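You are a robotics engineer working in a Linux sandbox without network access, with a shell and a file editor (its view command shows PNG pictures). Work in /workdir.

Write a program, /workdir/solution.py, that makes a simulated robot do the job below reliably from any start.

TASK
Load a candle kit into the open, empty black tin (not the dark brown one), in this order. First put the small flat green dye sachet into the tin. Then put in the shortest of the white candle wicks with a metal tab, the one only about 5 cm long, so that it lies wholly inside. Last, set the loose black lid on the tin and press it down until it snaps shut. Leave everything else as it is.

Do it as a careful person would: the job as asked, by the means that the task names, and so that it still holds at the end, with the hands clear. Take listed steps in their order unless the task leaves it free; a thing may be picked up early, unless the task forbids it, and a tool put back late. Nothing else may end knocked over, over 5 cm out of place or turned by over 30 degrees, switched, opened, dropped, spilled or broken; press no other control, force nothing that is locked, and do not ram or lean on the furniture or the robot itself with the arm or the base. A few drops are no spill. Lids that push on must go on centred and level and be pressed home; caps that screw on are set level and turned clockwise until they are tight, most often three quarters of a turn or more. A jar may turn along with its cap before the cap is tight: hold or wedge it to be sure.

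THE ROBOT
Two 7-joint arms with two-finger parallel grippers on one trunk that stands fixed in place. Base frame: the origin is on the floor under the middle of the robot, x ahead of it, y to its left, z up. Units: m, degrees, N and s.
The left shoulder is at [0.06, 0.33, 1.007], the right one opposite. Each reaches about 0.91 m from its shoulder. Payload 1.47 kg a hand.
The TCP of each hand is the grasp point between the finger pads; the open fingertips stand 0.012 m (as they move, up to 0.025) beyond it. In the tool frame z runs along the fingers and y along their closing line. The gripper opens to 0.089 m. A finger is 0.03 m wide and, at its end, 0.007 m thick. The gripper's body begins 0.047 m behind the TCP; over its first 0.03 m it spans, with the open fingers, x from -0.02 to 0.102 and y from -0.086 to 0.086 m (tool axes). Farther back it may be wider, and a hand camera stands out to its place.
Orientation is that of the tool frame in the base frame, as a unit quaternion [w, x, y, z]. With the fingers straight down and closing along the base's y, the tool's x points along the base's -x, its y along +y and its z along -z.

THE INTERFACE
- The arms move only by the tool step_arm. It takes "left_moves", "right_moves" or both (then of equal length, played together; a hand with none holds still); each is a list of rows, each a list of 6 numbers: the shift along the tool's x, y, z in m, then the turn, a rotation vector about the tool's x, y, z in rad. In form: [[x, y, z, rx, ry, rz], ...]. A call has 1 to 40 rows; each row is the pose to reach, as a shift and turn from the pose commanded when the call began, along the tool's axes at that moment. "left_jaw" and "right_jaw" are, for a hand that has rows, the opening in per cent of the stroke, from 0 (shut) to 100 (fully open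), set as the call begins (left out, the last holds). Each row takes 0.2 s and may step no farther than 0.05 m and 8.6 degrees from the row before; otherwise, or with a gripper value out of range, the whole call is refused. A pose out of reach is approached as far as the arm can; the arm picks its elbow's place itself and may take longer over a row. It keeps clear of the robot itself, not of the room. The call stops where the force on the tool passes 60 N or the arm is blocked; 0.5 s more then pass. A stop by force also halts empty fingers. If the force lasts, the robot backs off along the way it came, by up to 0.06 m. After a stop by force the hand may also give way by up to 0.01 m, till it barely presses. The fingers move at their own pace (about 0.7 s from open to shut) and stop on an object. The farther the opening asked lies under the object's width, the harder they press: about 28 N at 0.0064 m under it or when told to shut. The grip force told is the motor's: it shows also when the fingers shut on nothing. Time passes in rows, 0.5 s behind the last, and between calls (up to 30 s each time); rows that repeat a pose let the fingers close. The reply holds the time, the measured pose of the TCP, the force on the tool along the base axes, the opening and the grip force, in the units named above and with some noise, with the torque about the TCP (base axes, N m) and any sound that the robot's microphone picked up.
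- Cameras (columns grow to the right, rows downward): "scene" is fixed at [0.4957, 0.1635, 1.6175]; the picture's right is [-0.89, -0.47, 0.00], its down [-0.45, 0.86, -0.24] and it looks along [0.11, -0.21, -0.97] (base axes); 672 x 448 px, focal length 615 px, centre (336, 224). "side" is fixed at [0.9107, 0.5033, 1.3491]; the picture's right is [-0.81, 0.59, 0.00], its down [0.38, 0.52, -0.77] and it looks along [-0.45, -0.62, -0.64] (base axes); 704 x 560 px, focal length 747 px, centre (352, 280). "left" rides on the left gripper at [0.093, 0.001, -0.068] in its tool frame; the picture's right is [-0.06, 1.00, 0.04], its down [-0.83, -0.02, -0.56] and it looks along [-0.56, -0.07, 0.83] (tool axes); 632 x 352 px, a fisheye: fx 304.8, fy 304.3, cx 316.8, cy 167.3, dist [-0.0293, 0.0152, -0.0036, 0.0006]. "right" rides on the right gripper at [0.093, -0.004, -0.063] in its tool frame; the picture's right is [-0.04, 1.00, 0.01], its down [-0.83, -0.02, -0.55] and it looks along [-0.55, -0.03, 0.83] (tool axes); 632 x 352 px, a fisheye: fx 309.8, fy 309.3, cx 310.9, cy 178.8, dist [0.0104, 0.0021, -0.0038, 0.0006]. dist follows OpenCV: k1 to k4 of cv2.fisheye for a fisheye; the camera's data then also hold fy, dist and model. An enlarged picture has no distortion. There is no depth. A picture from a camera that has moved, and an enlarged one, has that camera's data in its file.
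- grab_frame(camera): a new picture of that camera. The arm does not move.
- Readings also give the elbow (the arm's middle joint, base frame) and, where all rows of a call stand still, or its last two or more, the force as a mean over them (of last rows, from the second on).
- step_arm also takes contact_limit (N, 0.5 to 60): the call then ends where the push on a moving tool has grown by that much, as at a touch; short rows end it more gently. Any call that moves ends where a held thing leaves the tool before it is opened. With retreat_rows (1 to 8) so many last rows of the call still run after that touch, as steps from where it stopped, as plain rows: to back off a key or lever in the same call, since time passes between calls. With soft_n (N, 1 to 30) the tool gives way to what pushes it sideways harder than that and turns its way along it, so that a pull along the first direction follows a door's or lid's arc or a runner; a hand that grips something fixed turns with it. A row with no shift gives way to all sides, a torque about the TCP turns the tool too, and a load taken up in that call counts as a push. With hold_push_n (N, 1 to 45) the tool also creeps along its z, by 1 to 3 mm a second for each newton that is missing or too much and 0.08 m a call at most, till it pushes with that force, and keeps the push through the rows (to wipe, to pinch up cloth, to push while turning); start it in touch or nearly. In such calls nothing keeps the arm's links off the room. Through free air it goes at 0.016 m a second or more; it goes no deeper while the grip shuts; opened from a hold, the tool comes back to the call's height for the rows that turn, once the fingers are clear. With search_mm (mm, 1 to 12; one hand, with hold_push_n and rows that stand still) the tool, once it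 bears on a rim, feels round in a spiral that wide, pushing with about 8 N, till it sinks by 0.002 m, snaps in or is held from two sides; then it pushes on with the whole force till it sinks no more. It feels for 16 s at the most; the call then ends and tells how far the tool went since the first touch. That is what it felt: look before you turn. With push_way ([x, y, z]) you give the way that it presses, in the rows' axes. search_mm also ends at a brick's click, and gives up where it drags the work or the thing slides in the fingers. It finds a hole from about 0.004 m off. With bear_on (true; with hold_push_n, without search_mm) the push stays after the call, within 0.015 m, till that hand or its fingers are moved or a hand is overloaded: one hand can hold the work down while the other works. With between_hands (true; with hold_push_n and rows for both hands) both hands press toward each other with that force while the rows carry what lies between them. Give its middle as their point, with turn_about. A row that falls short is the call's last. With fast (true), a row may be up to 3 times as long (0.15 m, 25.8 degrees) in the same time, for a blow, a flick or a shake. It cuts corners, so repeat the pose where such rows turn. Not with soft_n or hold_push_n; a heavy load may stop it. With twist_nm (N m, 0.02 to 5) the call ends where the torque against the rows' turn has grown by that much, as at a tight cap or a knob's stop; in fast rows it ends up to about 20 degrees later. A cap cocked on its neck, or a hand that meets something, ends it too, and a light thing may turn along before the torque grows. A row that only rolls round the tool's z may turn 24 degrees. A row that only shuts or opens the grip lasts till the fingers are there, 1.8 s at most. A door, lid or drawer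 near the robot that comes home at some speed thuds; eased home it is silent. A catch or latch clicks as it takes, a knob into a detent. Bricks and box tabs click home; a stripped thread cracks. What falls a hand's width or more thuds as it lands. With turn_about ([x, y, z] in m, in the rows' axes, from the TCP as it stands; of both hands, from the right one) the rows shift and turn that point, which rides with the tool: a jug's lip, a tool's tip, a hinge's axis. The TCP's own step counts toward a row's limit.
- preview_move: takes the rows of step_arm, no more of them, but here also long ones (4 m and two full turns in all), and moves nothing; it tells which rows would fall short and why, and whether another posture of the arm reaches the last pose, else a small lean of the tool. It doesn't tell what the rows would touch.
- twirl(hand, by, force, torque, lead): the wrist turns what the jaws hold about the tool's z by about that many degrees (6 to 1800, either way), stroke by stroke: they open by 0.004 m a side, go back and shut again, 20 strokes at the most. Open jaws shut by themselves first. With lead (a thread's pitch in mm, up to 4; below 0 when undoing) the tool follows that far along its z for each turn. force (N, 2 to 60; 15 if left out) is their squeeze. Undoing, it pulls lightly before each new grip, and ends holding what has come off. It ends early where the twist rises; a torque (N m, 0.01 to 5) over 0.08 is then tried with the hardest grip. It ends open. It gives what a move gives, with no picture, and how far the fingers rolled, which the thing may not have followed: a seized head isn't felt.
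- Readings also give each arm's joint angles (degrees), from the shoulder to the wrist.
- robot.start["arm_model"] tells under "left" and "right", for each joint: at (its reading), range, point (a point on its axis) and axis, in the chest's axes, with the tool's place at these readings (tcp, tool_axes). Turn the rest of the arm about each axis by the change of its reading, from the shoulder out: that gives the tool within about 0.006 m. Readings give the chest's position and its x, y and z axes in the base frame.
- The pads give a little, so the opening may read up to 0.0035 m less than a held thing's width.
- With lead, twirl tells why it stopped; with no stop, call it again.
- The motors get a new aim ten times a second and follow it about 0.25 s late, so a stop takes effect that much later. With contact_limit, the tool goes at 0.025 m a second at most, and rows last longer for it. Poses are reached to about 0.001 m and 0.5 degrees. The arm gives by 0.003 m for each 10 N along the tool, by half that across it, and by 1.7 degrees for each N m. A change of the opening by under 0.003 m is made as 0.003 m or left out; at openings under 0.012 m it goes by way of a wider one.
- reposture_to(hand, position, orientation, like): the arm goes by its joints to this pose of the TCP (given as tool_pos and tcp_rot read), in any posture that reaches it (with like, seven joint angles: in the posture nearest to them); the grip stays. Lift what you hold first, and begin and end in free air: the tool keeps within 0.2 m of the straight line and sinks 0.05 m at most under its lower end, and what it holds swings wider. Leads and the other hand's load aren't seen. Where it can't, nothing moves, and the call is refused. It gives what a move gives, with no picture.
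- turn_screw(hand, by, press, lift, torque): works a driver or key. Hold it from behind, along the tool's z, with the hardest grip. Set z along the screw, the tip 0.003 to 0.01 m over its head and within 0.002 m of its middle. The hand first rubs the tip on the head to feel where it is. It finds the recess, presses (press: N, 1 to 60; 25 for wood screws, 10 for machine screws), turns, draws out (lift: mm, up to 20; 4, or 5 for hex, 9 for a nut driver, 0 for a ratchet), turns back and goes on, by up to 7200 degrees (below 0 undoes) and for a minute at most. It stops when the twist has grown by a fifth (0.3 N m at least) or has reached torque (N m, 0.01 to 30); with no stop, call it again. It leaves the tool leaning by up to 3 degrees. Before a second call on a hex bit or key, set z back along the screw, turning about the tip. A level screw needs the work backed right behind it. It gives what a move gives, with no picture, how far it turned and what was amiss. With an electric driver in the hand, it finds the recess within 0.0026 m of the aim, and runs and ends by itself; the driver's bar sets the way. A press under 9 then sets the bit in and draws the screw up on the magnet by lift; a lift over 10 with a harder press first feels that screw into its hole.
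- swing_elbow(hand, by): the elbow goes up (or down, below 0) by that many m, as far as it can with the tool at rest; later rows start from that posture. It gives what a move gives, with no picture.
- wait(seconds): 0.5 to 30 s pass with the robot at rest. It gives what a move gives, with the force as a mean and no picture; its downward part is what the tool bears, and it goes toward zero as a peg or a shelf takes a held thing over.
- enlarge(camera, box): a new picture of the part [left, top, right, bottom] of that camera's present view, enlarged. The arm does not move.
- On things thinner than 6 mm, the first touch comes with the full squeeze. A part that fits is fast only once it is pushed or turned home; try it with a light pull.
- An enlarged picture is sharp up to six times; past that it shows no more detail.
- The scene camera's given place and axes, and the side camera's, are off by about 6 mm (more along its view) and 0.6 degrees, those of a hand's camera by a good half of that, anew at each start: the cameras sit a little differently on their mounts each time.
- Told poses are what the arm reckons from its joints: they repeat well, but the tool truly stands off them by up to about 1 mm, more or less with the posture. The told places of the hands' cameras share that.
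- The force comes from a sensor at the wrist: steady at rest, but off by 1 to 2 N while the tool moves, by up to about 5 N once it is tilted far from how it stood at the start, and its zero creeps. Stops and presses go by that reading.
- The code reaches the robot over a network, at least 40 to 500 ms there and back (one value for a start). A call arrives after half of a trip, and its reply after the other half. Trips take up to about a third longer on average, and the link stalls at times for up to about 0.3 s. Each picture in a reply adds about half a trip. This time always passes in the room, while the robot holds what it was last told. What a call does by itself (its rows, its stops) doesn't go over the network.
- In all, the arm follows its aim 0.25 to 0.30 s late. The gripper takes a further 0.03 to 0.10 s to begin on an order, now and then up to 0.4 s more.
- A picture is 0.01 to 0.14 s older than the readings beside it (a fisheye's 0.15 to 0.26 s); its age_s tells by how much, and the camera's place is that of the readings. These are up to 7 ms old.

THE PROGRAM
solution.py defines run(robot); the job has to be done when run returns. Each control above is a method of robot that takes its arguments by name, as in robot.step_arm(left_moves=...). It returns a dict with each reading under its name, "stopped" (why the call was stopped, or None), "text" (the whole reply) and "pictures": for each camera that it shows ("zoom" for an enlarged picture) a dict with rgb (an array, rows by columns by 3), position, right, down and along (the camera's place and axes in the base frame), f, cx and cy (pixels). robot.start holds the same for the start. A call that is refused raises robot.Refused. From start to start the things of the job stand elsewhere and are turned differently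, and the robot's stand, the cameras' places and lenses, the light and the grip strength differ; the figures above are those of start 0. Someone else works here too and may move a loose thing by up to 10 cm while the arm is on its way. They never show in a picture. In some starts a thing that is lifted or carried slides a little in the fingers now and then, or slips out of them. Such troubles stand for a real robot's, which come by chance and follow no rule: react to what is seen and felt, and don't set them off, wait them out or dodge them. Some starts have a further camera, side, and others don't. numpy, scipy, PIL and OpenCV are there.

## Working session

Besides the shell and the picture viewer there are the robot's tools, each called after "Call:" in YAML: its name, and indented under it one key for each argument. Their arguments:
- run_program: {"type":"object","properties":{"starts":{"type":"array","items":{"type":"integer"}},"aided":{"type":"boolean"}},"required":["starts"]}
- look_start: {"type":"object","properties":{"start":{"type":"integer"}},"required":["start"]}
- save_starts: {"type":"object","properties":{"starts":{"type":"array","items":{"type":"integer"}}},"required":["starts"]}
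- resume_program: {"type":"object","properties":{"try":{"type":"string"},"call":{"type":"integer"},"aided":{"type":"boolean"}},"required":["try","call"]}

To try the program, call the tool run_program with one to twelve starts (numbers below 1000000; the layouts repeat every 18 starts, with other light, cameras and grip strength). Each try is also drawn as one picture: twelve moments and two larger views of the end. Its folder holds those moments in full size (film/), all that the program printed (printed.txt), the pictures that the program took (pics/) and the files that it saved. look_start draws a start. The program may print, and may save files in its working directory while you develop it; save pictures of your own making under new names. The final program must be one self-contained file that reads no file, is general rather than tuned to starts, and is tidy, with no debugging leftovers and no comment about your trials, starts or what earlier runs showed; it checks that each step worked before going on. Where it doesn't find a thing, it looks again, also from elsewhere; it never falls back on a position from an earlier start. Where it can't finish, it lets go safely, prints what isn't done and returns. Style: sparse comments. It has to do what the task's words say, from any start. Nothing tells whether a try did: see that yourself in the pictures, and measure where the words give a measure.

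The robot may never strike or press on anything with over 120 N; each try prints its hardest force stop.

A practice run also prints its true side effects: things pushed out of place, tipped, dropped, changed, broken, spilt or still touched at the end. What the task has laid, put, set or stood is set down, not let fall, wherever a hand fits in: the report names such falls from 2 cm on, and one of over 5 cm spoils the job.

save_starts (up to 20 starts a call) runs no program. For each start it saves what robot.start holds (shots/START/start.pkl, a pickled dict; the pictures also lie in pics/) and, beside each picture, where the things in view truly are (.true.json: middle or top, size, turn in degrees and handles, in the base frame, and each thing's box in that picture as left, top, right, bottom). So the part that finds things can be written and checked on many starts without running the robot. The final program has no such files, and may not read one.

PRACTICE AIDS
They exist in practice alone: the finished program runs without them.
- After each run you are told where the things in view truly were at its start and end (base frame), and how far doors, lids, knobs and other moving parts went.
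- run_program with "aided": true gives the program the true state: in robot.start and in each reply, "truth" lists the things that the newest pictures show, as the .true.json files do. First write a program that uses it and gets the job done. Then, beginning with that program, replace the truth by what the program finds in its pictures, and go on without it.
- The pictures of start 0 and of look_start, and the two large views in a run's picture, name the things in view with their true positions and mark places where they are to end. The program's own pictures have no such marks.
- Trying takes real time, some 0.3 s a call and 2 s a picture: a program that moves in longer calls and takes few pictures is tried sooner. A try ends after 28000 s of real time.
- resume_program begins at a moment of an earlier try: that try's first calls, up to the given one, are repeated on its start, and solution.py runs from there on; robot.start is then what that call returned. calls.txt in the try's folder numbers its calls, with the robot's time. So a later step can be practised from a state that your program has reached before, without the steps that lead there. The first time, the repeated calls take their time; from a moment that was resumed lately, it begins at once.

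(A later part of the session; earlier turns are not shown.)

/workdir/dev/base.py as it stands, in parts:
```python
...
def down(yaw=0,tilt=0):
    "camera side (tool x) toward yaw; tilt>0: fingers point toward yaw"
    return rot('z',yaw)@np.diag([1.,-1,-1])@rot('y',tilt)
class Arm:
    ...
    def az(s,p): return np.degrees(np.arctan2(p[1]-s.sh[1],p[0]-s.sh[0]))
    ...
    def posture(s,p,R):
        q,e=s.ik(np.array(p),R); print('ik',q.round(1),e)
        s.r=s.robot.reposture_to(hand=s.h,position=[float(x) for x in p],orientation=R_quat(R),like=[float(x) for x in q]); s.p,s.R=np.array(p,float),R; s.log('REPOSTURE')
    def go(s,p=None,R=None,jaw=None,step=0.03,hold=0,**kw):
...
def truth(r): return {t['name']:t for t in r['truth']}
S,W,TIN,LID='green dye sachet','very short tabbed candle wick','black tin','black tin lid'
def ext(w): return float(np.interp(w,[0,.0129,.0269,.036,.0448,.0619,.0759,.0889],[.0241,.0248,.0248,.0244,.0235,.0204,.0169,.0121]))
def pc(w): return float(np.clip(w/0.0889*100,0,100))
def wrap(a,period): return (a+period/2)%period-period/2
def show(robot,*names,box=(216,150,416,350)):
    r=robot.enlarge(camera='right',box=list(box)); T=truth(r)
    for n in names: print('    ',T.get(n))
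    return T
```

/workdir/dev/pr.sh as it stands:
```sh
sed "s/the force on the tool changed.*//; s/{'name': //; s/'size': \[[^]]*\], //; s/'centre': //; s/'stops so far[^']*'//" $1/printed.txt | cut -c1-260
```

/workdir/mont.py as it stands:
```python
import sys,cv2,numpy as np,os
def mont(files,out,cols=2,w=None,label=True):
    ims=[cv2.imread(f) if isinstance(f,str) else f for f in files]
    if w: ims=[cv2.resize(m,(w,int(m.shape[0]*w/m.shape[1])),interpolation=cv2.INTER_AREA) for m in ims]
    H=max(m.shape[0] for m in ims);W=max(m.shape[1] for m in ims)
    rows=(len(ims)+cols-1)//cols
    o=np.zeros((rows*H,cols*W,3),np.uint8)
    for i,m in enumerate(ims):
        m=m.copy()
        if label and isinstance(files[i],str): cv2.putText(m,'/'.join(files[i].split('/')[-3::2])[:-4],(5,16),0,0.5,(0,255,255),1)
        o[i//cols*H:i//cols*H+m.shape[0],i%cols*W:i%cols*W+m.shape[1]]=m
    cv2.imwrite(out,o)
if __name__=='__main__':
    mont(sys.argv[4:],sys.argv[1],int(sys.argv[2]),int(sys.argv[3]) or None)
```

```bash
cd /workdir; R=$(ls -d runs/* | tail -1); bash dev/pr.sh $R | sed 's/T \[[^]]*\]//'; P=$R/pics; python3 mont.py /tmp/a.png 6 260 $(ls $P/*zoom.png)
```

```text
GO [0.42 0.33 1.  ] None {} t 2.3 p [0.4194, 0.3299, 0.9995] F [0.0, -0.1, -0.1]  w 0.0889 0.2 []
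ik [27.6 42.5 -0.  68.4 -0.  69.1 81.6] 4.599320924114636e-11
REPOSTURE t 7.8 p [0.6444, -0.0238, 0.8908] F [-0.3, 0.6, 0.3]  w 0.0889 0.1 []
===== 0.018 20 1 20
touch t 12.8 p [0.6486, -0.0283, 0.7193] F [-0.6, 0.3, 0.5]  w 0.0339 0.5 ["stopped in row 9 (right hand): 
shut t 16.2 p [0.6476, -0.0286, 0.7194] F [-0.08, 0.07, 2.95]  w 0.0252 0.0 []
lift t 19.2 p [0.6483, -0.0289, 0.7337] F [-0.14, 0.2, -0.06]  w 0.0262 0.0 []
shut t 21.2 p [0.6483, -0.029, 0.7337] F [-0.2, 0.19, 0.02]  w 0.0185 0.1 []
     'green dye sachet', [0.648, -0.021, 0.692], 'yaw': -53.0, 'tilt': 0, 'foot_top_z': [0.691, 0.693]}
down t 25.9 p [0.648, -0.0286, 0.7216] F [-0.1, 0.2, 0.9]  w 0.0185 0.0 ["stopped in row 12 (right hand): 
0.0022107565417833763
     'green dye sachet', [0.648, -0.021, 0.692], 'yaw': -53.0, 'tilt': 0, 'foot_top_z': [0.691, 0.693]}
down t 29.6 p [0.6482, -0.0282, 0.7216] F [-0.1, 0.2, 0.4]  w 0.0231 0.0 ["stopped in row 3 (right hand): 
0.0022107565417833763
     'green dye sachet', [0.65, -0.019, 0.692], 'yaw': -53.0, 'tilt': 0, 'foot_top_z': [0.691, 0.693]}
===== 0.018 20 1 0
touch t 38.0 p [0.653, -0.0242, 0.7194] F [-0.5, 0.3, 0.5]  w 0.0333 0.1 ["stopped in row 9 (right hand): 
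shut t 41.5 p [0.6533, -0.0225, 0.7195] F [-0.02, 0.38, 2.73]  w 0.0248 0.0 []
lift t 43.9 p [0.6537, -0.0236, 0.7346] F [-0.25, 0.12, -0.15]  w 0.0248 0.1 []
shut t 46.1 p [0.6538, -0.0236, 0.7346] F [-0.28, 0.15, -0.13]  w 0.0147 0.7 []
     'green dye sachet', [0.649, -0.019, 0.713], 'yaw': -53.0, 'tilt': 5, 'foot_top_z': [0.707, 0.718]}
down t 51.4 p [0.6594, -0.0309, 0.7162] F [-0.7, -0.1, 0.6]  w 0.0147 0.1 ["stopped in row 12 (right hand): 
0.00044835164835166363
     'green dye sachet', [0.649, -0.018, 0.696], 'yaw': -53.0, 'tilt': 0, 'foot_top_z': [0.691, 0.7]}
down t 55.1 p [0.659, -0.0311, 0.7161] F [-0.5, 0.2, 0.8]  w 0.0231 0.6 ["stopped in row 2 (right hand): 
0.00034835164835167465
     'green dye sachet', [0.65, -0.021, 0.692], 'yaw': -53.0, 'tilt': 0, 'foot_top_z': [0.691, 0.693]}
===== 0.018 20 0 0
touch t 65.8 p [0.6547, -0.0173, 0.7188] F [0.1, 0.7, 0.8]  w 0.0388 0.1 ["stopped in row 10 (right hand): 
shut t 69.3 p [0.6537, -0.017, 0.7191] F [-0.48, 0.85, 4.07]  w 0.029 0.0 []
lift t 71.7 p [0.6543, -0.0179, 0.7337] F [-0.11, 0.56, 0.02]  w 0.0287 0.6 []
shut t 74.5 p [0.6543, -0.0179, 0.7336] F [-0.13, 0.58, 0.05]  w 0.0178 0.4 []
     'green dye sachet', [0.65, -0.021, 0.712], 'yaw': -54.0, 'tilt': 1, 'foot_top_z': [0.706, 0.717]}
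down t 79.4 p [0.6618, -0.0126, 0.7161] F [-0.3, 0.5, 0.5]  w 0.0178 0.7 ["stopped in row 12 (right hand): 
0.0005241758241758543
     'green dye sachet', [0.651, -0.021, 0.698], 'yaw': -53.0, 'tilt': 6, 'foot_top_z': [0.691, 0.704]}
down t 82.9 p [0.662, -0.0121, 0.716] F [-0.5, 0.3, 0.6]  w 0.0231 0.3 ["stopped in row 2 (right hand): 
0.0004241758241758653
     'green dye sachet', [0.654, -0.024, 0.692], 'yaw': -53.0, 'tilt': 0, 'foot_top_z': [0.691, 0.693]}
===== 0.01 20 1 0
touch t 93.7 p [0.6573, -0.0284, 0.7191] F [-0.8, 0.3, 0.7]  w 0.0339 0.7 ["stopped in row 10 (right hand): 
shut t 97.2 p [0.6574, -0.028, 0.7196] F [-1.0, -0.15, 3.3]  w 0.0206 0.8 []
lift t 99.6 p [0.6572, -0.0281, 0.7334] F [-0.39, 0.45, -0.05]  w 0.0248 0.0 []
shut t 101.7 p [0.6572, -0.0282, 0.7344] F [-0.35, 0.53, -0.05]  w 0.0095 0.0 []
     'green dye sachet', [0.657, -0.022, 0.692], 'yaw': -53.0, 'tilt': 0, 'foot_top_z': [0.691, 0.693]}
down t 106.9 p [0.6633, -0.036, 0.7178] F [-0.3, 0.5, 0.8]  w 0.0091 0.0 ["stopped in row 12 (right hand): 
0.0020483516483517095
     'green dye sachet', [0.657, -0.022, 0.692], 'yaw': -53.0, 'tilt': 0, 'foot_top_z': [0.691, 0.693]}
down t 111.0 p [0.6631, -0.036, 0.7179] F [-0.3, 0.2, 0.7]  w 0.0231 0.1 ["stopped in row 3 (right hand): 
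0.0021483516483516985
     'green dye sachet', [0.654, -0.024, 0.692], 'yaw': -53.0, 'tilt': 0, 'foot_top_z': [0.691, 0.693]}
===== 0.018 10 1 0
touch t 119.7 p [0.6598, -0.0326, 0.7179] F [-0.6, 0.2, 0.8]  w 0.0333 0.0 ["stopped in row 9 (right hand): 
shut t 123.0 p [0.6608, -0.0318, 0.7182] F [-0.25, 1.01, 2.72]  w 0.0245 0.1 []
lift t 125.5 p [0.6611, -0.0325, 0.7326] F [-0.56, 0.32, 0.37]  w 0.0248 0.6 []
shut t 127.5 p [0.661, -0.0325, 0.7325] F [-0.48, 0.34, 0.31]  w 0.0147 0.8 []
     'green dye sachet', [0.652, -0.022, 0.711], 'yaw': -53.0, 'tilt': 4, 'foot_top_z': [0.706, 0.717]}
down t 132.5 p [0.6635, -0.0356, 0.7161] F [-0.6, 0.5, 0.9]  w 0.0147 0.2 ["stopped in row 12 (right hand): 
0.00034835164835167465
     'green dye sachet', [0.652, -0.022, 0.696], 'yaw': -53.0, 'tilt': 0, 'foot_top_z': [0.691, 0.7]}
down t 136.5 p [0.6633, -0.0356, 0.7161] F [-0.2, 0.5, 0.6]  w 0.0227 0.1 ["stopped in row 2 (right hand): 
0.00034835164835167465
     'green dye sachet', [0.654, -0.024, 0.692], 'yaw': -53.0, 'tilt': 0, 'foot_top_z': [0.691, 0.693]}
===== 0.018 30 1 0
touch t 145.4 p [0.6542, -0.0252, 0.7197] F [-0.6, 0.1, 0.6]  w 0.0329 0.0 ["stopped in row 8 (right hand): 
shut t 148.6 p [0.6545, -0.0239, 0.7202] F [-0.86, 0.58, 2.64]  w 0.0252 0.1 []
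lift t 151.0 p [0.6544, -0.0244, 0.7345] F [-0.37, 0.28, -0.01]  w 0.0252 0.1 []
shut t 153.0 p [0.6544, -0.0244, 0.7345] F [-0.33, 0.26, -0.06]  w 0.0178 0.0 []
     'green dye sachet', [0.647, -0.029, 0.692], 'yaw': -51.0, 'tilt': 0, 'foot_top_z': [0.691, 0.693]}
down t 158.4 p [0.6635, -0.0355, 0.7183] F [-0.4, 0.2, 0.4]  w 0.0178 0.1 ["stopped in row 12 (right hand): 
0.0025483516483517654
     'green dye sachet', [0.647, -0.029, 0.692], 'yaw': -51.0, 'tilt': 0, 'foot_top_z': [0.691, 0.693]}
down t 162.4 p [0.6634, -0.0355, 0.7182] F [-0.7, 0.3, 0.4]  w 0.0231 0.1 ["stopped in row 3 (right hand): 
0.0024483516483516654
     'green dye sachet', [0.647, -0.029, 0.692], 'yaw': -51.0, 'tilt': 0, 'foot_top_z': [0.691, 0.693]}
===== 0.024 25 1 None
touch t 171.2 p [0.6491, -0.0313, 0.7196] F [-0.8, 0.5, 0.5]  w 0.0333 0.5 ["stopped in row 9 (right hand): 
shut t 174.5 p [0.6484, -0.0311, 0.7201] F [-1.33, 0.56, 3.31]  w 0.0213 1.3 []
lift t 176.9 p [0.6485, -0.0316, 0.7344] F [-0.63, 0.12, -0.07]  w 0.0206 0.5 []
shut t 178.7 p [0.6485, -0.0315, 0.7345] F [-0.59, 0.09, -0.12]  w 0.0241 0.4 []
     'green dye sachet', [0.647, -0.03, 0.711], 'yaw': -51.0, 'tilt': 5, 'foot_top_z': [0.706, 0.717]}
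in t 184.6 p [0.5664, -0.0653, 0.7495] F [-0.4, 0.1, -0.3]  w 0.0241 0.9 []
     'green dye sachet', [0.564, -0.063, 0.727], 'yaw': -51.0, 'tilt': 5, 'foot_top_z': [0.722, 0.732]}
     'black tin', [0.565, -0.063, 0.708], 'yaw': 107.0, 'tilt': 0, 'foot_top_z': [0.691, 0.725]}
rel t 186.7 p [0.5666, -0.0658, 0.7497] F [-0.57, 0.24, -0.07]  w 0.0301 0.0 []
     'green dye sachet', [0.567, -0.065, 0.696], 'yaw': -52.0, 'tilt': 0, 'foot_top_z': [0.695, 0.697]}
     'black tin', [0.565, -0.063, 0.708], 'yaw': 107.0, 'tilt': 0, 'foot_top_z': [0.691, 0.725]}
                                                                                                                                                                                                                                                                    
```

View /tmp/a.png

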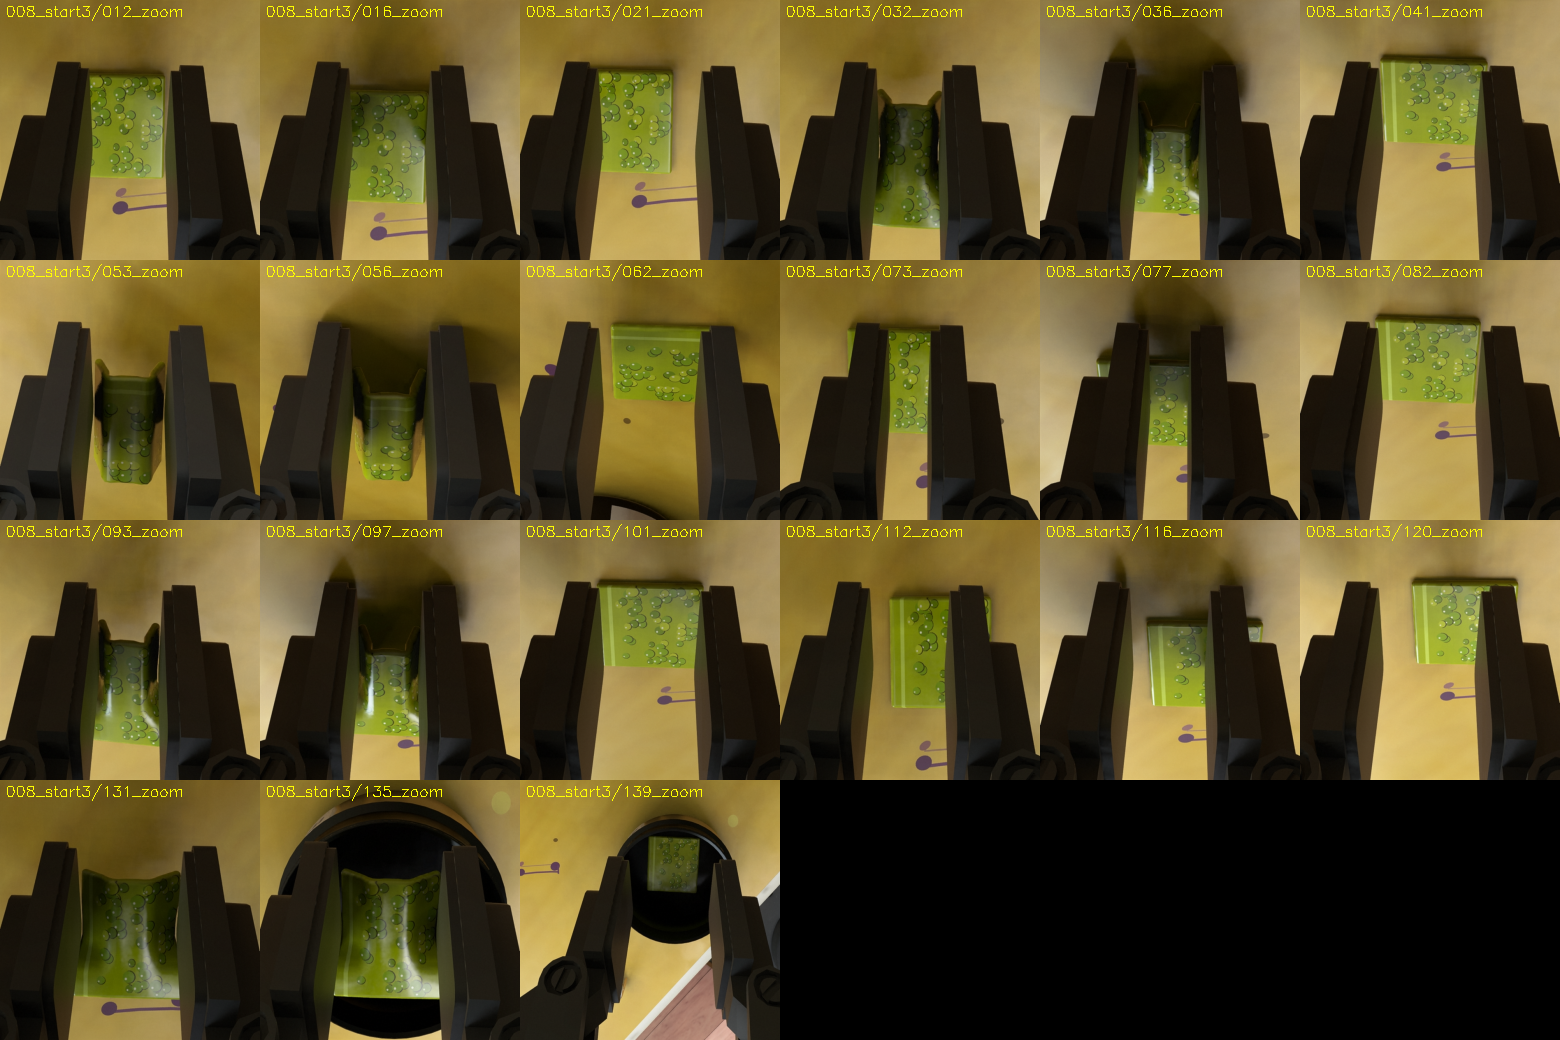

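```bash
cd /workdir; cat dev/base.py > solution.py; cat >> solution.py <<'E'
def run(robot):
    T=truth(robot.start); z0,zt=T[TIN]['foot_top_z']; tin=np.array(T[TIN]['centre'])
    a=Arm(robot,'right'); b=Arm(robot,'left')
    b.go([0.42,0.33,z0+0.3])
    c0=c=np.array(T[S]['centre'])
    yaw=a.az(c)+wrap(T[S]['yaw']-a.az(c),180)
    a.posture([c[0],c[1],z0+0.2],down(yaw))
    log=a.log; a.log=lambda t:None
    rng=np.random.default_rng(int(z0*1e4))
    tests=[(fr,tilt,ax,pre) for ax in (0,1) for tilt in (7,14,25,38) for fr in (0.55,0.8) for pre in (0.0,0.002)]
    for fr,tilt,ax,pre in tests:
        c=np.array(T[S]['centre']); w=T[S]['size'][ax]; c[2]=z0
        yaw=a.az(c)+wrap(T[S]['yaw']+90*(1-ax)-a.az(c),180)+rng.normal()*2
        R=down(yaw,tilt)
        K=np.array([-0.012,0,ext(w)]); g=c-R@K
        a.go(g+[0,0,0.007],R,jaw=pc(w+0.006),hold=2)
        a.go(g-[0,0,0.008],step=0.001,contact_limit=2)
        zc=a.p[2]
        if pre: a.go([g[0],g[1],zc-pre],hold=1,step=0.003)
        r=a.go(jaw=pc(w*fr),hold=4); s1=truth(r)[S]; dz=r['right_tool_pos'][2]-zc; w1=r['right_gripper_width']
        r=a.go([g[0],g[1],zc+0.015],step=0.003,hold=2); s2=truth(r)[S]; st=r['stopped']
        g=np.array([c0[0],c0[1],z0])-R@K
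        a.go([g[0],g[1],zc+0.003],step=0.003)
        r=a.go(jaw=pc(w*0.72),hold=2); 
        r=a.go(a.p+[0,0,0.01],step=0.003); s3=truth(r)[S]
        r=a.go(jaw=pc(w+0.006),hold=2); T=truth(r)
        print('ax',ax,'tilt',tilt,'fr',fr,'pre',pre,'dz %.4f w %.4f'%(dz,w1),[(np.round((np.array(s['foot_top_z'])-z0)*1000).tolist(),s['tilt']) for s in (s1,s2,s3)],'HELD' if s2['foot_top_z'][0]>z0+0.005 else 'lost',st)
    a.go(a.p+[0,0,0.1])
    print(' '*3000)
E
```

```text
(no output)
```

Call:
run_program:
  starts: [3,4,17]
  aided: true

```text
start 3: the program ran to its end; ended at 534 s after 275 calls; force stops 0; side effects: none; picture: runs/009_start3/film.png
truly, at the start (base frame, m): green dye sachet middle [0.645, -0.024, 0.692], turned -54.0 degrees; black tin middle [0.565, -0.063, 0.708], turned 107.0 degrees; very short tabbed candle wick middle [0.559, 0.025, 0.694], turned 28.0 degrees; scale unit key middle [0.595, 0.299, 0.712], slid to -0.0 (shut 0.0, open 0.001); scale tare key middle [0.595, 0.318, 0.712], slid to -0.0 (shut 0.0, open 0.001); white paper serviette middle [0.674, 0.207, 0.693], its own corners [[0.606, 0.229, 0.691], [0.613, 0.236, 0.692], [0.73, 0.249, 0.692], [0.721, 0.254, 0.692]], 53% lying open; scale power key middle [0.596, 0.337, 0.712], slid to -0.0 (shut 0.0, open 0.001); dark blue rag middle [0.663, -0.182, 0.697], its own corners [[0.574, -0.135, 0.693], [0.616, -0.115, 0.694], [0.752, -0.177, 0.693], [0.725, -0.136, 0.693]], 55% lying open; white kitchen scale middle [0.669, 0.35, 0.707], turned -91.0 degrees; wick sticker middle [0.769, 0.192, 0.691], turned -136.0 degrees; wooden craft stick middle [0.815, 0.08, 0.745], turned -130.0 degrees; wooden craft stick middle [0.828, 0.155, 0.749], turned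 -141.0 degrees; wooden craft stick middle [0.837, 0.127, 0.747], turned 145.0 degrees; black tin lid middle [0.746, -0.065, 0.696], turned -123.0 degrees; purple wax bowl middle [0.84, 0.109, 0.719], turned -18.0 degrees; wooden craft stick middle [0.861, 0.08, 0.748], turned -134.0 degrees
truly, at the end (base frame, m): green dye sachet middle [0.646, -0.022, 0.692], turned -49.0 degrees; black tin middle [0.565, -0.063, 0.708], turned 107.0 degrees; very short tabbed candle wick middle [0.559, 0.025, 0.694], turned 28.0 degrees; black tin lid middle [0.746, -0.065, 0.696], turned -123.0 degrees; dark blue rag middle [0.663, -0.182, 0.697], its own corners [[0.574, -0.135, 0.693], [0.616, -0.115, 0.694], [0.752, -0.177, 0.693], [0.725, -0.136, 0.693]], 55% lying open; wooden craft stick middle [0.815, 0.08, 0.745], turned -130.0 degrees; thermometer power key middle [0.829, -0.012, 0.704], slid to -0.0 (shut 0.0, open 0.001); thermometer unit key middle [0.832, -0.046, 0.704], slid to -0.0 (shut 0.0, open 0.001); probe thermometer middle [0.834, -0.062, 0.697], turned 121.0 degrees; wooden craft stick middle [0.861, 0.08, 0.748], turned -134.0 degrees; probe sheath middle [0.838, -0.119, 0.697], turned 96.0 degrees; wooden craft stick middle [0.837, 0.127, 0.747], turned 145.0 degrees; purple wax bowl middle [0.84, 0.109, 0.719], turned -18.0 degrees; white paper serviette middle [0.674, 0.207, 0.693], its own corners [[0.606, 0.229, 0.691], [0.613, 0.236, 0.692], [0.73, 0.249, 0.692], [0.721, 0.254, 0.692]], 53% lying open; wooden craft stick middle [0.828, 0.155, 0.749], turned -141.0 degrees; copper tin lid middle [0.872, -0.074, 0.698], turned -87.0 degrees
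truly, parts that move: scale unit key slides from 0 (shut) to 1 (open) mm: -0 at the start, -0 to -0 on the way, -0 at the end; scale tare key slides from 0 (shut) to 1 (open) mm: -0 at the start, -0 to -0 on the way, -0 at the end; scale power key slides from 0 (shut) to 1 (open) mm: -0 at the start, -0 to -0 on the way, -0 at the end; thermometer power key slides from 0 (shut) to 1 (open) mm: -0 at the start, -0 to -0 on the way, -0 at the end; thermometer unit key slides from 0 (shut) to 1 (open) mm: -0 at the start, -0 to -0 on the way, -0 at the end

start 4: the program ran to its end; ended at 507 s after 275 calls; force stops 0; side effects: none; picture: runs/009_start4/film.png
truly, at the start (base frame, m): green dye sachet middle [0.649, -0.047, 0.694], turned 17.0 degrees; black tin middle [0.611, 0.065, 0.709], turned -68.0 degrees; very short tabbed candle wick middle [0.632, -0.095, 0.696], turned -3.0 degrees; dark blue rag middle [0.715, -0.218, 0.699], its own corners [[0.628, -0.169, 0.695], [0.67, -0.15, 0.696], [0.804, -0.215, 0.695], [0.778, -0.174, 0.695]], 55% lying open; black tin lid middle [0.799, -0.105, 0.698], turned -143.0 degrees; scale unit key middle [0.642, 0.248, 0.713], slid to -0.0 (shut 0.0, open 0.001); scale tare key middle [0.641, 0.267, 0.713], slid to -0.0 (shut 0.0, open 0.001); scale power key middle [0.64, 0.286, 0.713], slid to -0.0 (shut 0.0, open 0.001); waxy gold tin middle [0.868, -0.234, 0.712], turned -64.0 degrees; probe sheath middle [0.89, -0.159, 0.699], turned 94.0 degrees; white kitchen scale middle [0.712, 0.303, 0.709], turned -88.0 degrees; white paper serviette middle [0.736, 0.166, 0.695], its own corners [[0.67, 0.19, 0.693], [0.677, 0.196, 0.693], [0.792, 0.207, 0.694], [0.784, 0.212, 0.694]],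 53% lying open
truly, at the end (base frame, m): green dye sachet middle [0.645, -0.046, 0.694], turned 0.0 degrees; black tin middle [0.611, 0.065, 0.709], turned -68.0 degrees; very short tabbed candle wick middle [0.632, -0.095, 0.696], turned -3.0 degrees; black tin lid middle [0.799, -0.105, 0.698], turned -143.0 degrees; dark blue rag middle [0.715, -0.218, 0.699], its own corners [[0.628, -0.169, 0.695], [0.67, -0.15, 0.696], [0.804, -0.215, 0.695], [0.778, -0.174, 0.695]], 55% lying open; wooden craft stick middle [0.872, 0.038, 0.747], turned -132.0 degrees; white paper serviette middle [0.736, 0.166, 0.695], its own corners [[0.67, 0.19, 0.693], [0.677, 0.196, 0.693], [0.792, 0.207, 0.694], [0.784, 0.212, 0.694]], 53% lying open; thermometer power key middle [0.884, -0.054, 0.706], slid to -0.0 (shut 0.0, open 0.001); probe thermometer middle [0.887, -0.104, 0.699], turned 119.0 degrees; thermometer unit key middle [0.886, -0.088, 0.706], slid to -0.0 (shut 0.0, open 0.001); wooden craft stick middle [0.895, 0.084, 0.748], turned 144.0 degrees; wick sticker middle [0.822, 0.145, 0.693], turned -124.0 degrees; wooden craft stick middle [0.918, 0.036, 0.75], turned -136.0 degrees; purple wax bowl middle [0.897, 0.065, 0.72], turned -20.0 degrees; probe sheath middle [0.89, -0.159, 0.699], turned 94.0 degrees; wooden craft stick middle [0.887, 0.111, 0.75], turned -143.0 degrees
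truly, parts that move: scale unit key slides from 0 (shut) to 1 (open) mm: -0 at the start, -0 to -0 on the way, -0 at the end; scale tare key slides from 0 (shut) to 1 (open) mm: -0 at the start, -0 to -0 on the way, -0 at the end; scale power key slides from 0 (shut) to 1 (open) mm: -0 at the start, -0 to -0 on the way, -0 at the end; thermometer power key slides from 0 (shut) to 1 (open) mm: -0 at the start, -0 to -0 on the way, -0 at the end; thermometer unit key slides from 0 (shut) to 1 (open) mm: -0 at the start, -0 to -0 on the way, -0 at the end

start 17: the program ran to its end; ended at 567 s after 275 calls; force stops 0; side effects: none; picture: runs/009_start17/film.png
truly, at the start (base frame, m): green dye sachet middle [0.629, -0.162, 0.694], turned 25.0 degrees; black tin middle [0.696, -0.072, 0.71], turned 160.0 degrees; very short tabbed candle wick middle [0.624, 0.052, 0.696], turned -119.0 degrees; dark blue rag middle [0.67, -0.287, 0.699], its own corners [[0.585, -0.231, 0.695], [0.629, -0.215, 0.696], [0.759, -0.29, 0.695], [0.736, -0.246, 0.695]], 55% lying open; black tin lid middle [0.77, -0.175, 0.698], turned -129.0 degrees; scale unit key middle [0.637, 0.239, 0.714], slid to -0.0 (shut 0.0, open 0.001); scale tare key middle [0.638, 0.258, 0.714], slid to -0.0 (shut 0.0, open 0.001); scale power key middle [0.639, 0.277, 0.714], slid to -0.0 (shut 0.0, open 0.001); waxy gold tin middle [0.816, -0.31, 0.712], turned -121.0 degrees; probe sheath middle [0.85, -0.239, 0.699], turned 89.0 degrees; thermometer power key middle [0.851, -0.131, 0.706], slid to -0.0 (shut 0.0, open 0.001); probe thermometer middle [0.851, -0.182, 0.699], turned 85.0 degrees; wooden craft stick middle [0.845, -0.038, 0.748], turned -136.0 degrees
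truly, at the end (base frame, m): green dye sachet middle [0.629, -0.162, 0.694], turned 23.0 degrees; black tin middle [0.696, -0.072, 0.71], turned 160.0 degrees; very short tabbed candle wick middle [0.624, 0.052, 0.696], turned -119.0 degrees; dark blue rag middle [0.67, -0.287, 0.699], its own corners [[0.585, -0.231, 0.695], [0.629, -0.215, 0.696], [0.759, -0.29, 0.695], [0.736, -0.246, 0.695]], 55% lying open; black tin lid middle [0.77, -0.175, 0.698], turned -129.0 degrees; thermometer unit key middle [0.851, -0.166, 0.706], slid to -0.0 (shut 0.0, open 0.001); thermometer power key middle [0.851, -0.131, 0.706], slid to -0.0 (shut 0.0, open 0.001); probe thermometer middle [0.851, -0.182, 0.699], turned 85.0 degrees; wooden craft stick middle [0.845, -0.038, 0.748], turned -136.0 degrees; waxy gold tin middle [0.816, -0.31, 0.712], turned -121.0 degrees; probe sheath middle [0.85, -0.239, 0.699], turned 89.0 degrees; copper tin lid middle [0.89, -0.198, 0.7], turned -94.0 degrees; wooden craft stick middle [0.891, -0.043, 0.751], turned -140.0 degrees; white paper serviette middle [0.715, 0.101, 0.695], its own corners [[0.65, 0.129, 0.693], [0.658, 0.136, 0.693], [0.775, 0.139, 0.694], [0.767, 0.144, 0.694]], 53% lying open; wooden craft stick middle [0.872, 0.007, 0.749], turned 140.0 degrees; purple wax bowl middle [0.872, -0.012, 0.72], turned -23.0 degrees
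truly, parts that move: scale unit key slides from 0 (shut) to 1 (open) mm: -0 at the start, -0 to -0 on the way, -0 at the end; scale tare key slides from 0 (shut) to 1 (open) mm: -0 at the start, -0 to -0 on the way, -0 at the end; scale power key slides from 0 (shut) to 1 (open) mm: -0 at the start, -0 to -0 on the way, -0 at the end; thermometer power key slides from 0 (shut) to 1 (open) mm: -0 at the start, -0 to -0 on the way, -0 at the end; thermometer unit key slides from 0 (shut) to 1 (open) mm: -0 at the start, -0 to -0 on the way, -0 at the end
```

```bash
cd /workdir; for R in $(ls -d runs/* | tail -3); do grep ^ax $R/printed.txt | sed 's/\.0\([],]\)/\1/g' | cut -c1-130; done
```

```text
ax 0 tilt 7 fr 0.55 pre 0.0 dz 0.0007 w 0.0177 [([0, 11], 2), ([14, 25], 3), ([12, 22], 1)] HELD None
ax 0 tilt 7 fr 0.55 pre 0.002 dz 0.0030 w 0.0177 [([0, 11], 38), ([11, 22], 2), ([9, 12], 0)] HELD None
ax 0 tilt 7 fr 0.8 pre 0.0 dz 0.0008 w 0.0260 [([0, 10], 4), ([14, 25], 8), ([7, 23], 28)] HELD None
ax 0 tilt 7 fr 0.8 pre 0.002 dz 0.0015 w 0.0239 [([0, 10], 3), ([0, 2], 0), ([0, 2], 0)] lost stopped in row 5 (right hand): the h
ax 0 tilt 14 fr 0.55 pre 0.0 dz 0.0009 w 0.0177 [([0, 12], 2), ([14, 26], 3), ([11, 22], 2)] HELD None
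ax 0 tilt 14 fr 0.55 pre 0.002 dz 0.0008 w 0.0170 [([1, 12], 1), ([15, 26], 1), ([12, 22], 1)] HELD None
ax 0 tilt 14 fr 0.8 pre 0.0 dz 0.0007 w 0.0260 [([0, 9], 1), ([15, 24], 1), ([13, 24], 1)] HELD None
ax 0 tilt 14 fr 0.8 pre 0.002 dz 0.0007 w 0.0260 [([0, 10], 2), ([14, 24], 1), ([12, 23], 4)] HELD None
ax 0 tilt 25 fr 0.55 pre 0.0 dz 0.0010 w 0.0170 [([0, 11], 1), ([14, 26], 2), ([12, 22], 1)] HELD None
ax 0 tilt 25 fr 0.55 pre 0.002 dz 0.0006 w 0.0149 [([1, 12], 1), ([16, 27], 1), ([13, 23], 0)] HELD None
ax 0 tilt 25 fr 0.8 pre 0.0 dz 0.0008 w 0.0257 [([0, 9], 1), ([14, 23], 1), ([13, 23], 1)] HELD None
ax 0 tilt 25 fr 0.8 pre 0.002 dz 0.0008 w 0.0257 [([0, 9], 1), ([14, 23], 1), ([13, 24], 1)] HELD None
ax 0 tilt 38 fr 0.55 pre 0.0 dz 0.0008 w 0.0180 [([1, 12], 2), ([15, 26], 2), ([12, 22], 1)] HELD None
ax 0 tilt 38 fr 0.55 pre 0.002 dz 0.0007 w 0.0177 [([1, 12], 0), ([15, 26], 0), ([13, 23], 0)] HELD None
ax 0 tilt 38 fr 0.8 pre 0.0 dz 0.0004 w 0.0260 [([0, 9], 1), ([14, 23], 1), ([13, 24], 1)] HELD None
ax 0 tilt 38 fr 0.8 pre 0.002 dz 0.0005 w 0.0260 [([0, 10], 1), ([14, 23], 1), ([13, 23], 1)] HELD None
ax 1 tilt 7 fr 0.55 pre 0.0 dz 0.0008 w 0.0155 [([0, 9], 1), ([14, 23], 0), ([0, 2], 0)] HELD None
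ax 1 tilt 7 fr 0.55 pre 0.002 dz 0.0006 w 0.0155 [([0, 10], 1), ([14, 24], 1), ([0, 2], 0)] HELD None
ax 1 tilt 7 fr 0.8 pre 0.0 dz 0.0005 w 0.0220 [([0, 9], 3), ([0, 2], 0), ([0, 2], 0)] lost None
ax 1 tilt 7 fr 0.8 pre 0.002 dz 0.0005 w 0.0183 [([0, 13], 9), ([14, 27], 10), ([0, 2], 0)] HELD None
ax 1 tilt 14 fr 0.55 pre 0.0 dz 0.0034 w 0.0152 [([0, 9], 3), ([0, 2], 0), ([0, 2], 0)] lost stopped in row 5 (right hand): the he
ax 1 tilt 14 fr 0.55 pre 0.002 dz 0.0002 w 0.0155 [([1, 12], 4), ([15, 26], 4), ([13, 23], 3)] HELD None
ax 1 tilt 14 fr 0.8 pre 0.0 dz 0.0006 w 0.0223 [([0, 10], 3), ([14, 24], 3), ([0, 2], 0)] HELD None
ax 1 tilt 14 fr 0.8 pre 0.002 dz 0.0008 w 0.0217 [([0, 10], 3), ([15, 24], 3), ([0, 2], 0)] HELD None
ax 1 tilt 25 fr 0.55 pre 0.0 dz 0.0018 w 0.0155 [([0, 13], 8), ([13, 26], 10), ([0, 2], 0)] HELD None
ax 1 tilt 25 fr 0.55 pre 0.002 dz 0.0004 w 0.0155 [([0, 12], 2), ([14, 26], 3), ([0, 2], 0)] HELD None
ax 1 tilt 25 fr 0.8 pre 0.0 dz 0.0005 w 0.0192 [([0, 11], 3), ([14, 25], 3), ([12, 23], 3)] HELD None
ax 1 tilt 25 fr 0.8 pre 0.002 dz 0.0005 w 0.0223 [([0, 11], 6), ([15, 26], 6), ([13, 25], 4)] HELD None
ax 1 tilt 38 fr 0.55 pre 0.0 dz 0.0015 w 0.0155 [([0, 11], 0), ([13, 25], 0), ([0, 2], 0)] HELD None
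ax 1 tilt 38 fr 0.55 pre 0.002 dz 0.0003 w 0.0155 [([0, 15], 9), ([12, 31], 18), ([10, 27], 14)] HELD None
ax 1 tilt 38 fr 0.8 pre 0.0 dz 0.0004 w 0.0220 [([0, 10], 2), ([14, 24], 2), ([0, 2], 0)] HELD None
ax 1 tilt 38 fr 0.8 pre 0.002 dz 0.0006 w 0.0195 [([1, 12], 1), ([15, 27], 1), ([13, 25], 1)] HELD None
ax 0 tilt 7 fr 0.55 pre 0.0 dz 0.0007 w 0.0175 [([0, 12], 6), ([14, 26], 6), ([0, 2], 0)] HELD None
ax 0 tilt 7 fr 0.55 pre 0.002 dz 0.0011 w 0.0178 [([0, 11], 0), ([14, 25], 0), ([0, 2], 0)] HELD None
ax 0 tilt 7 fr 0.8 pre 0.0 dz 0.0007 w 0.0255 [([0, 9], 2), ([0, 2], 0), ([0, 2], 0)] lost None
ax 0 tilt 7 fr 0.8 pre 0.002 dz 0.0008 w 0.0234 [([0, 10], 1), ([0, 2], 0), ([0, 2], 0)] lost None
ax 0 tilt 14 fr 0.55 pre 0.0 dz 0.0008 w 0.0175 [([0, 10], 0), ([14, 25], 0), ([0, 2], 0)] HELD None
ax 0 tilt 14 fr 0.55 pre 0.002 dz 0.0008 w 0.0178 [([1, 12], 1), ([15, 26], 1), ([13, 23], 0)] HELD None
ax 0 tilt 14 fr 0.8 pre 0.0 dz 0.0010 w 0.0259 [([0, 9], 1), ([0, 2], 0), ([0, 2], 0)] lost None
ax 0 tilt 14 fr 0.8 pre 0.002 dz 0.0007 w 0.0234 [([0, 10], 1), ([14, 24], 0), ([13, 23], 0)] HELD None
ax 0 tilt 25 fr 0.55 pre 0.0 dz 0.0008 w 0.0175 [([0, 11], 4), ([14, 26], 4), ([0, 2], 0)] HELD None
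ax 0 tilt 25 fr 0.55 pre 0.002 dz 0.0008 w 0.0178 [([1, 12], 0), ([16, 27], 1), ([13, 23], 0)] HELD None
ax 0 tilt 25 fr 0.8 pre 0.0 dz 0.0006 w 0.0259 [([0, 9], 0), ([14, 23], 0), ([13, 24], 1)] HELD None
ax 0 tilt 25 fr 0.8 pre 0.002 dz 0.0005 w 0.0227 [([0, 11], 1), ([15, 25], 1), ([13, 23], 1)] HELD None
ax 0 tilt 38 fr 0.55 pre 0.0 dz 0.0009 w 0.0175 [([1, 12], 0), ([15, 26], 0), ([12, 23], 0)] HELD None
ax 0 tilt 38 fr 0.55 pre 0.002 dz 0.0008 w 0.0178 [([1, 12], 1), ([15, 26], 1), ([13, 23], 1)] HELD None
ax 0 tilt 38 fr 0.8 pre 0.0 dz 0.0008 w 0.0255 [([0, 10], 1), ([15, 24], 1), ([13, 24], 1)] HELD None
ax 0 tilt 38 fr 0.8 pre 0.002 dz 0.0008 w 0.0217 [([1, 11], 0), ([15, 25], 0), ([13, 23], 0)] HELD None
ax 1 tilt 7 fr 0.55 pre 0.0 dz 0.0005 w 0.0157 [([0, 9], 0), ([15, 24], 0), ([0, 2], 0)] HELD None
ax 1 tilt 7 fr 0.55 pre 0.002 dz 0.0003 w 0.0140 [([0, 14], 15), ([14, 29], 15), ([0, 2], 0)] HELD None
ax 1 tilt 7 fr 0.8 pre 0.0 dz 0.0005 w 0.0220 [([0, 9], 0), ([0, 2], 0), ([0, 2], 0)] lost None
ax 1 tilt 7 fr 0.8 pre 0.002 dz 0.0006 w 0.0220 [([0, 21], 45), ([0, 2], 0), ([0, 2], 0)] lost None
ax 1 tilt 14 fr 0.55 pre 0.0 dz 0.0005 w 0.0150 [([0, 10], 0), ([0, 2], 0), ([0, 2], 0)] lost None
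ax 1 tilt 14 fr 0.55 pre 0.002 dz 0.0005 w 0.0157 [([0, 14], 19), ([14, 28], 19), ([0, 2], 0)] HELD None
ax 1 tilt 14 fr 0.8 pre 0.0 dz 0.0004 w 0.0227 [([0, 9], 3), ([0, 2], 0), ([0, 2], 0)] lost None
ax 1 tilt 14 fr 0.8 pre 0.002 dz 0.0004 w 0.0220 [([0, 10], 1), ([0, 2], 0), ([0, 2], 0)] lost None
ax 1 tilt 25 fr 0.55 pre 0.0 dz 0.0006 w 0.0150 [([0, 11], 0), ([0, 2], 0), ([0, 2], 0)] lost stopped in row 5 (right hand): the h
ax 1 tilt 25 fr 0.55 pre 0.002 dz 0.0003 w 0.0150 [([0, 12], 4), ([0, 2], 0), ([0, 2], 0)] lost None
ax 1 tilt 25 fr 0.8 pre 0.0 dz 0.0005 w 0.0224 [([0, 9], 1), ([0, 2], 0), ([0, 2], 0)] lost None
ax 1 tilt 25 fr 0.8 pre 0.002 dz 0.0007 w 0.0203 [([0, 11], 3), ([0, 2], 0), ([0, 2], 0)] lost None
ax 1 tilt 38 fr 0.55 pre 0.0 dz 0.0005 w 0.0150 [([0, 12], 0), ([0, 2], 0), ([0, 2], 0)] lost None
ax 1 tilt 38 fr 0.55 pre 0.002 dz 0.0002 w 0.0150 [([0, 12], 0), ([0, 2], 0), ([0, 2], 0)] lost None
ax 1 tilt 38 fr 0.8 pre 0.0 dz 0.0004 w 0.0224 [([0, 10], 0), ([0, 2], 0), ([0, 2], 0)] lost None
ax 1 tilt 38 fr 0.8 pre 0.002 dz 0.0006 w 0.0189 [([0, 12], 5), ([10, 23], 10), ([9, 21], 10)] HELD None
ax 0 tilt 7 fr 0.55 pre 0.0 dz 0.0005 w 0.0172 [([0, 11], 5), ([14, 26], 5), ([11, 21], 4)] HELD None
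ax 0 tilt 7 fr 0.55 pre 0.002 dz 0.0028 w 0.0181 [([0, 10], 45), ([11, 22], 3), ([0, 2], 0)] HELD None
ax 0 tilt 7 fr 0.8 pre 0.0 dz 0.0007 w 0.0260 [([0, 9], 2), ([14, 23], 0), ([13, 23], 0)] HELD None
ax 0 tilt 7 fr 0.8 pre 0.002 dz 0.0014 w 0.0256 [([0, 9], 6), ([13, 23], 3), ([0, 2], 0)] HELD None
ax 0 tilt 14 fr 0.55 pre 0.0 dz 0.0017 w 0.0176 [([0, 10], 2), ([12, 23], 0), ([11, 20], 0)] HELD None
ax 0 tilt 14 fr 0.55 pre 0.002 dz 0.0007 w 0.0181 [([1, 11], 0), ([15, 26], 0), ([13, 22], 0)] HELD None
ax 0 tilt 14 fr 0.8 pre 0.0 dz 0.0004 w 0.0252 [([0, 10], 2), ([14, 24], 2), ([13, 23], 2)] HELD None
ax 0 tilt 14 fr 0.8 pre 0.002 dz 0.0009 w 0.0256 [([0, 10], 5), ([14, 25], 11), ([11, 25], 14)] HELD None
ax 0 tilt 25 fr 0.55 pre 0.0 dz 0.0007 w 0.0176 [([0, 11], 2), ([14, 25], 2), ([12, 22], 1)] HELD None
ax 0 tilt 25 fr 0.55 pre 0.002 dz 0.0008 w 0.0141 [([1, 12], 1), ([15, 26], 1), ([13, 23], 1)] HELD None
ax 0 tilt 25 fr 0.8 pre 0.0 dz 0.0008 w 0.0260 [([0, 9], 0), ([15, 24], 0), ([13, 23], 0)] HELD None
ax 0 tilt 25 fr 0.8 pre 0.002 dz 0.0009 w 0.0231 [([0, 10], 0), ([14, 24], 0), ([13, 23], 0)] HELD None
ax 0 tilt 38 fr 0.55 pre 0.0 dz 0.0005 w 0.0172 [([1, 12], 1), ([15, 26], 1), ([13, 22], 1)] HELD None
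ax 0 tilt 38 fr 0.55 pre 0.002 dz 0.0006 w 0.0176 [([1, 12], 0), ([15, 26], 0), ([13, 23], 0)] HELD None
ax 0 tilt 38 fr 0.8 pre 0.0 dz 0.0006 w 0.0256 [([0, 9], 1), ([14, 23], 1), ([13, 24], 1)] HELD None
ax 0 tilt 38 fr 0.8 pre 0.002 dz 0.0006 w 0.0260 [([0, 9], 0), ([15, 23], 0), ([13, 24], 0)] HELD None
ax 1 tilt 7 fr 0.55 pre 0.0 dz 0.0005 w 0.0155 [([0, 9], 1), ([14, 24], 0), ([12, 20], 1)] HELD None
ax 1 tilt 7 fr 0.55 pre 0.002 dz 0.0004 w 0.0147 [([0, 11], 5), ([15, 26], 4), ([12, 22], 3)] HELD None
ax 1 tilt 7 fr 0.8 pre 0.0 dz 0.0007 w 0.0221 [([0, 8], 0), ([14, 24], 3), ([12, 23], 5)] HELD None
ax 1 tilt 7 fr 0.8 pre 0.002 dz 0.0008 w 0.0225 [([0, 8], 1), ([14, 26], 12), ([10, 26], 21)] HELD None
ax 1 tilt 14 fr 0.55 pre 0.0 dz 0.0004 w 0.0279 [([0, 2], 0), ([0, 2], 0), ([0, 2], 0)] lost stopped in row 4 (right hand): the he
ax 1 tilt 14 fr 0.55 pre 0.002 dz 0.0006 w 0.0151 [([0, 11], 3), ([14, 25], 3), ([12, 21], 1)] HELD None
ax 1 tilt 14 fr 0.8 pre 0.0 dz 0.0008 w 0.0225 [([0, 10], 6), ([14, 24], 6), ([12, 25], 12)] HELD None
ax 1 tilt 14 fr 0.8 pre 0.002 dz 0.0006 w 0.0225 [([0, 8], 1), ([14, 23], 1), ([13, 23], 4)] HELD None
ax 1 tilt 25 fr 0.55 pre 0.0 dz 0.0014 w 0.0155 [([0, 10], 0), ([13, 24], 0), ([0, 2], 0)] HELD None
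ax 1 tilt 25 fr 0.55 pre 0.002 dz 0.0004 w 0.0155 [([1, 15], 12), ([15, 30], 13), ([12, 27], 14)] HELD None
ax 1 tilt 25 fr 0.8 pre 0.0 dz 0.0006 w 0.0225 [([0, 11], 5), ([15, 27], 5), ([14, 27], 8)] HELD None
ax 1 tilt 25 fr 0.8 pre 0.002 dz 0.0003 w 0.0229 [([0, 14], 12), ([14, 27], 10), ([14, 29], 14)] HELD None
ax 1 tilt 38 fr 0.55 pre 0.0 dz 0.0004 w 0.0151 [([0, 13], 2), ([14, 27], 2), ([0, 2], 0)] HELD None
ax 1 tilt 38 fr 0.55 pre 0.002 dz 0.0000 w 0.0160 [([1, 14], 7), ([15, 28], 7), ([12, 26], 7)] HELD None
ax 1 tilt 38 fr 0.8 pre 0.0 dz 0.0007 w 0.0229 [([0, 11], 2), ([14, 26], 2), ([13, 27], 8)] HELD None
ax 1 tilt 38 fr 0.8 pre 0.002 dz 0.0004 w 0.0225 [([0, 13], 4), ([14, 27], 4), ([10, 29], 21)] HELD None
```

```bash
cd /workdir; cat dev/base.py > solution.py; cat >> solution.py <<'E'
def run(robot):
    T=truth(robot.start); z0,zt=T[TIN]['foot_top_z']; tin=np.array(T[TIN]['centre']); tin[2]=z0
    a=Arm(robot,'right'); b=Arm(robot,'left')
    b.go([0.42,0.33,z0+0.3])
    B=(255,165,410,320)
    up=lambda d:np.array([0,0,d])
    c=np.array(T[S]['centre']); w=T[S]['size'][0]; c[2]=z0
    yaw=a.az(c)+wrap(T[S]['yaw']+90-a.az(c),180)
    R=down(yaw,25); K=np.array([-0.012,0,ext(w)]); g=c-R@K
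    a.posture(g+up(.15),R)
    a.go(g+up(0.007),R,jaw=pc(w+0.006),hold=2)
    a.go(g-up(0.008),step=0.001,contact_limit=2); zc=a.p[2]
    a.go([g[0],g[1],zc-0.002],hold=1)
    a.go(jaw=pc(w*.55),hold=4)
    a.go(g+up(0.045),step=0.005)
    R=down(yaw,0); g=tin-R@[-0.003,0,ext(0.02)]
    a.go(g+up(0.05),R,step=0.015,hold=2)
    show(robot,S,box=B)
    a.go(g+up(0.002),step=0.002,contact_limit=3)
    show(robot,S,TIN,box=B)
    a.go(jaw=pc(0.024),hold=2)
    show(robot,S,TIN,box=B)
    a.go(g+up(0.03),step=0.003)
    show(robot,S,TIN,box=B)
    a.go(jaw=pc(w+0.001),hold=2)
    a.go(g+up(0.06),step=0.005)
    show(robot,S,TIN)
    c=np.array(T[W]['centre']); c[2]=z0
    yaw=a.az(c)+wrap(T[W]['yaw']-a.az(c),180)
    R=down(yaw); g=c+up(ext(0.02))
    a.go(g+up(0.06),R,jaw=pc(0.025))
    a.go(g+up(0.015),step=0.01,hold=2)
    a.go(g-up(0.005),step=0.002,contact_limit=2)
    show(robot,W,box=B)
    a.go(jaw=0,hold=5)
    show(robot,W,box=B)
    a.go(g+up(0.05),step=0.005)
    t=show(robot,W,box=B)
    d=tin-t[W]['centre']; d[2]=0; g=g+d
    a.go(g+up(0.05),step=0.02,hold=2)
    a.go(g+up(0.003),step=0.002,contact_limit=2)
    show(robot,W,S,TIN,box=B)
    a.go(jaw=pc(0.016),hold=4)
    a.go(g+up(0.07),step=0.005)
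    show(robot,W,S,TIN)
    c=np.array(T[LID]['centre']); D=T[LID]['size'][1]
    tilt=20; R=down(a.az(c),tilt)
    off=R@np.array([-0.008,0,ext(D)]); low=(R@np.array([-0.015,0,ext(D)]))[2]
    g=np.array([c[0]-off[0],c[1]-off[1],z0+0.0015-low])
    a.go(g+[0,0,0.07],R,jaw=pc(D+0.014))
    a.go(g,step=0.01,hold=2)
    a.go(jaw=pc(D-0.006),hold=5)
    a.go(g+[0,0,0.045],step=0.01)
    t=show(robot,LID)
    d=tin-t[LID]['centre']; d[2]=0
    a.go(a.p+d,step=0.02,hold=2)
    show(robot,LID,TIN)
    a.go(a.p+[0,0,-0.025],step=0.001,contact_limit=5)
    show(robot,LID,TIN)
    a.go(jaw=pc(D+0.014),hold=4)
    a.go(a.p+[0,0,0.05])
    t=show(robot,LID,TIN)
    a.go([tin[0],tin[1],zt+0.045],down(a.az(tin)),jaw=0,hold=3)
    a.go(a.p+[0,0,-0.025],step=0.001,contact_limit=5)
    for f in (10,20,30,45):
        a.go(hold=8,hold_push_n=f)
        show(robot,LID,TIN)
    a.go(a.p+[0,0,0.06],step=0.005)
    show(robot,LID,TIN,W,S,box=(216,80,416,280))
    print(' '*3000)
E
```

```text
(no output)
```

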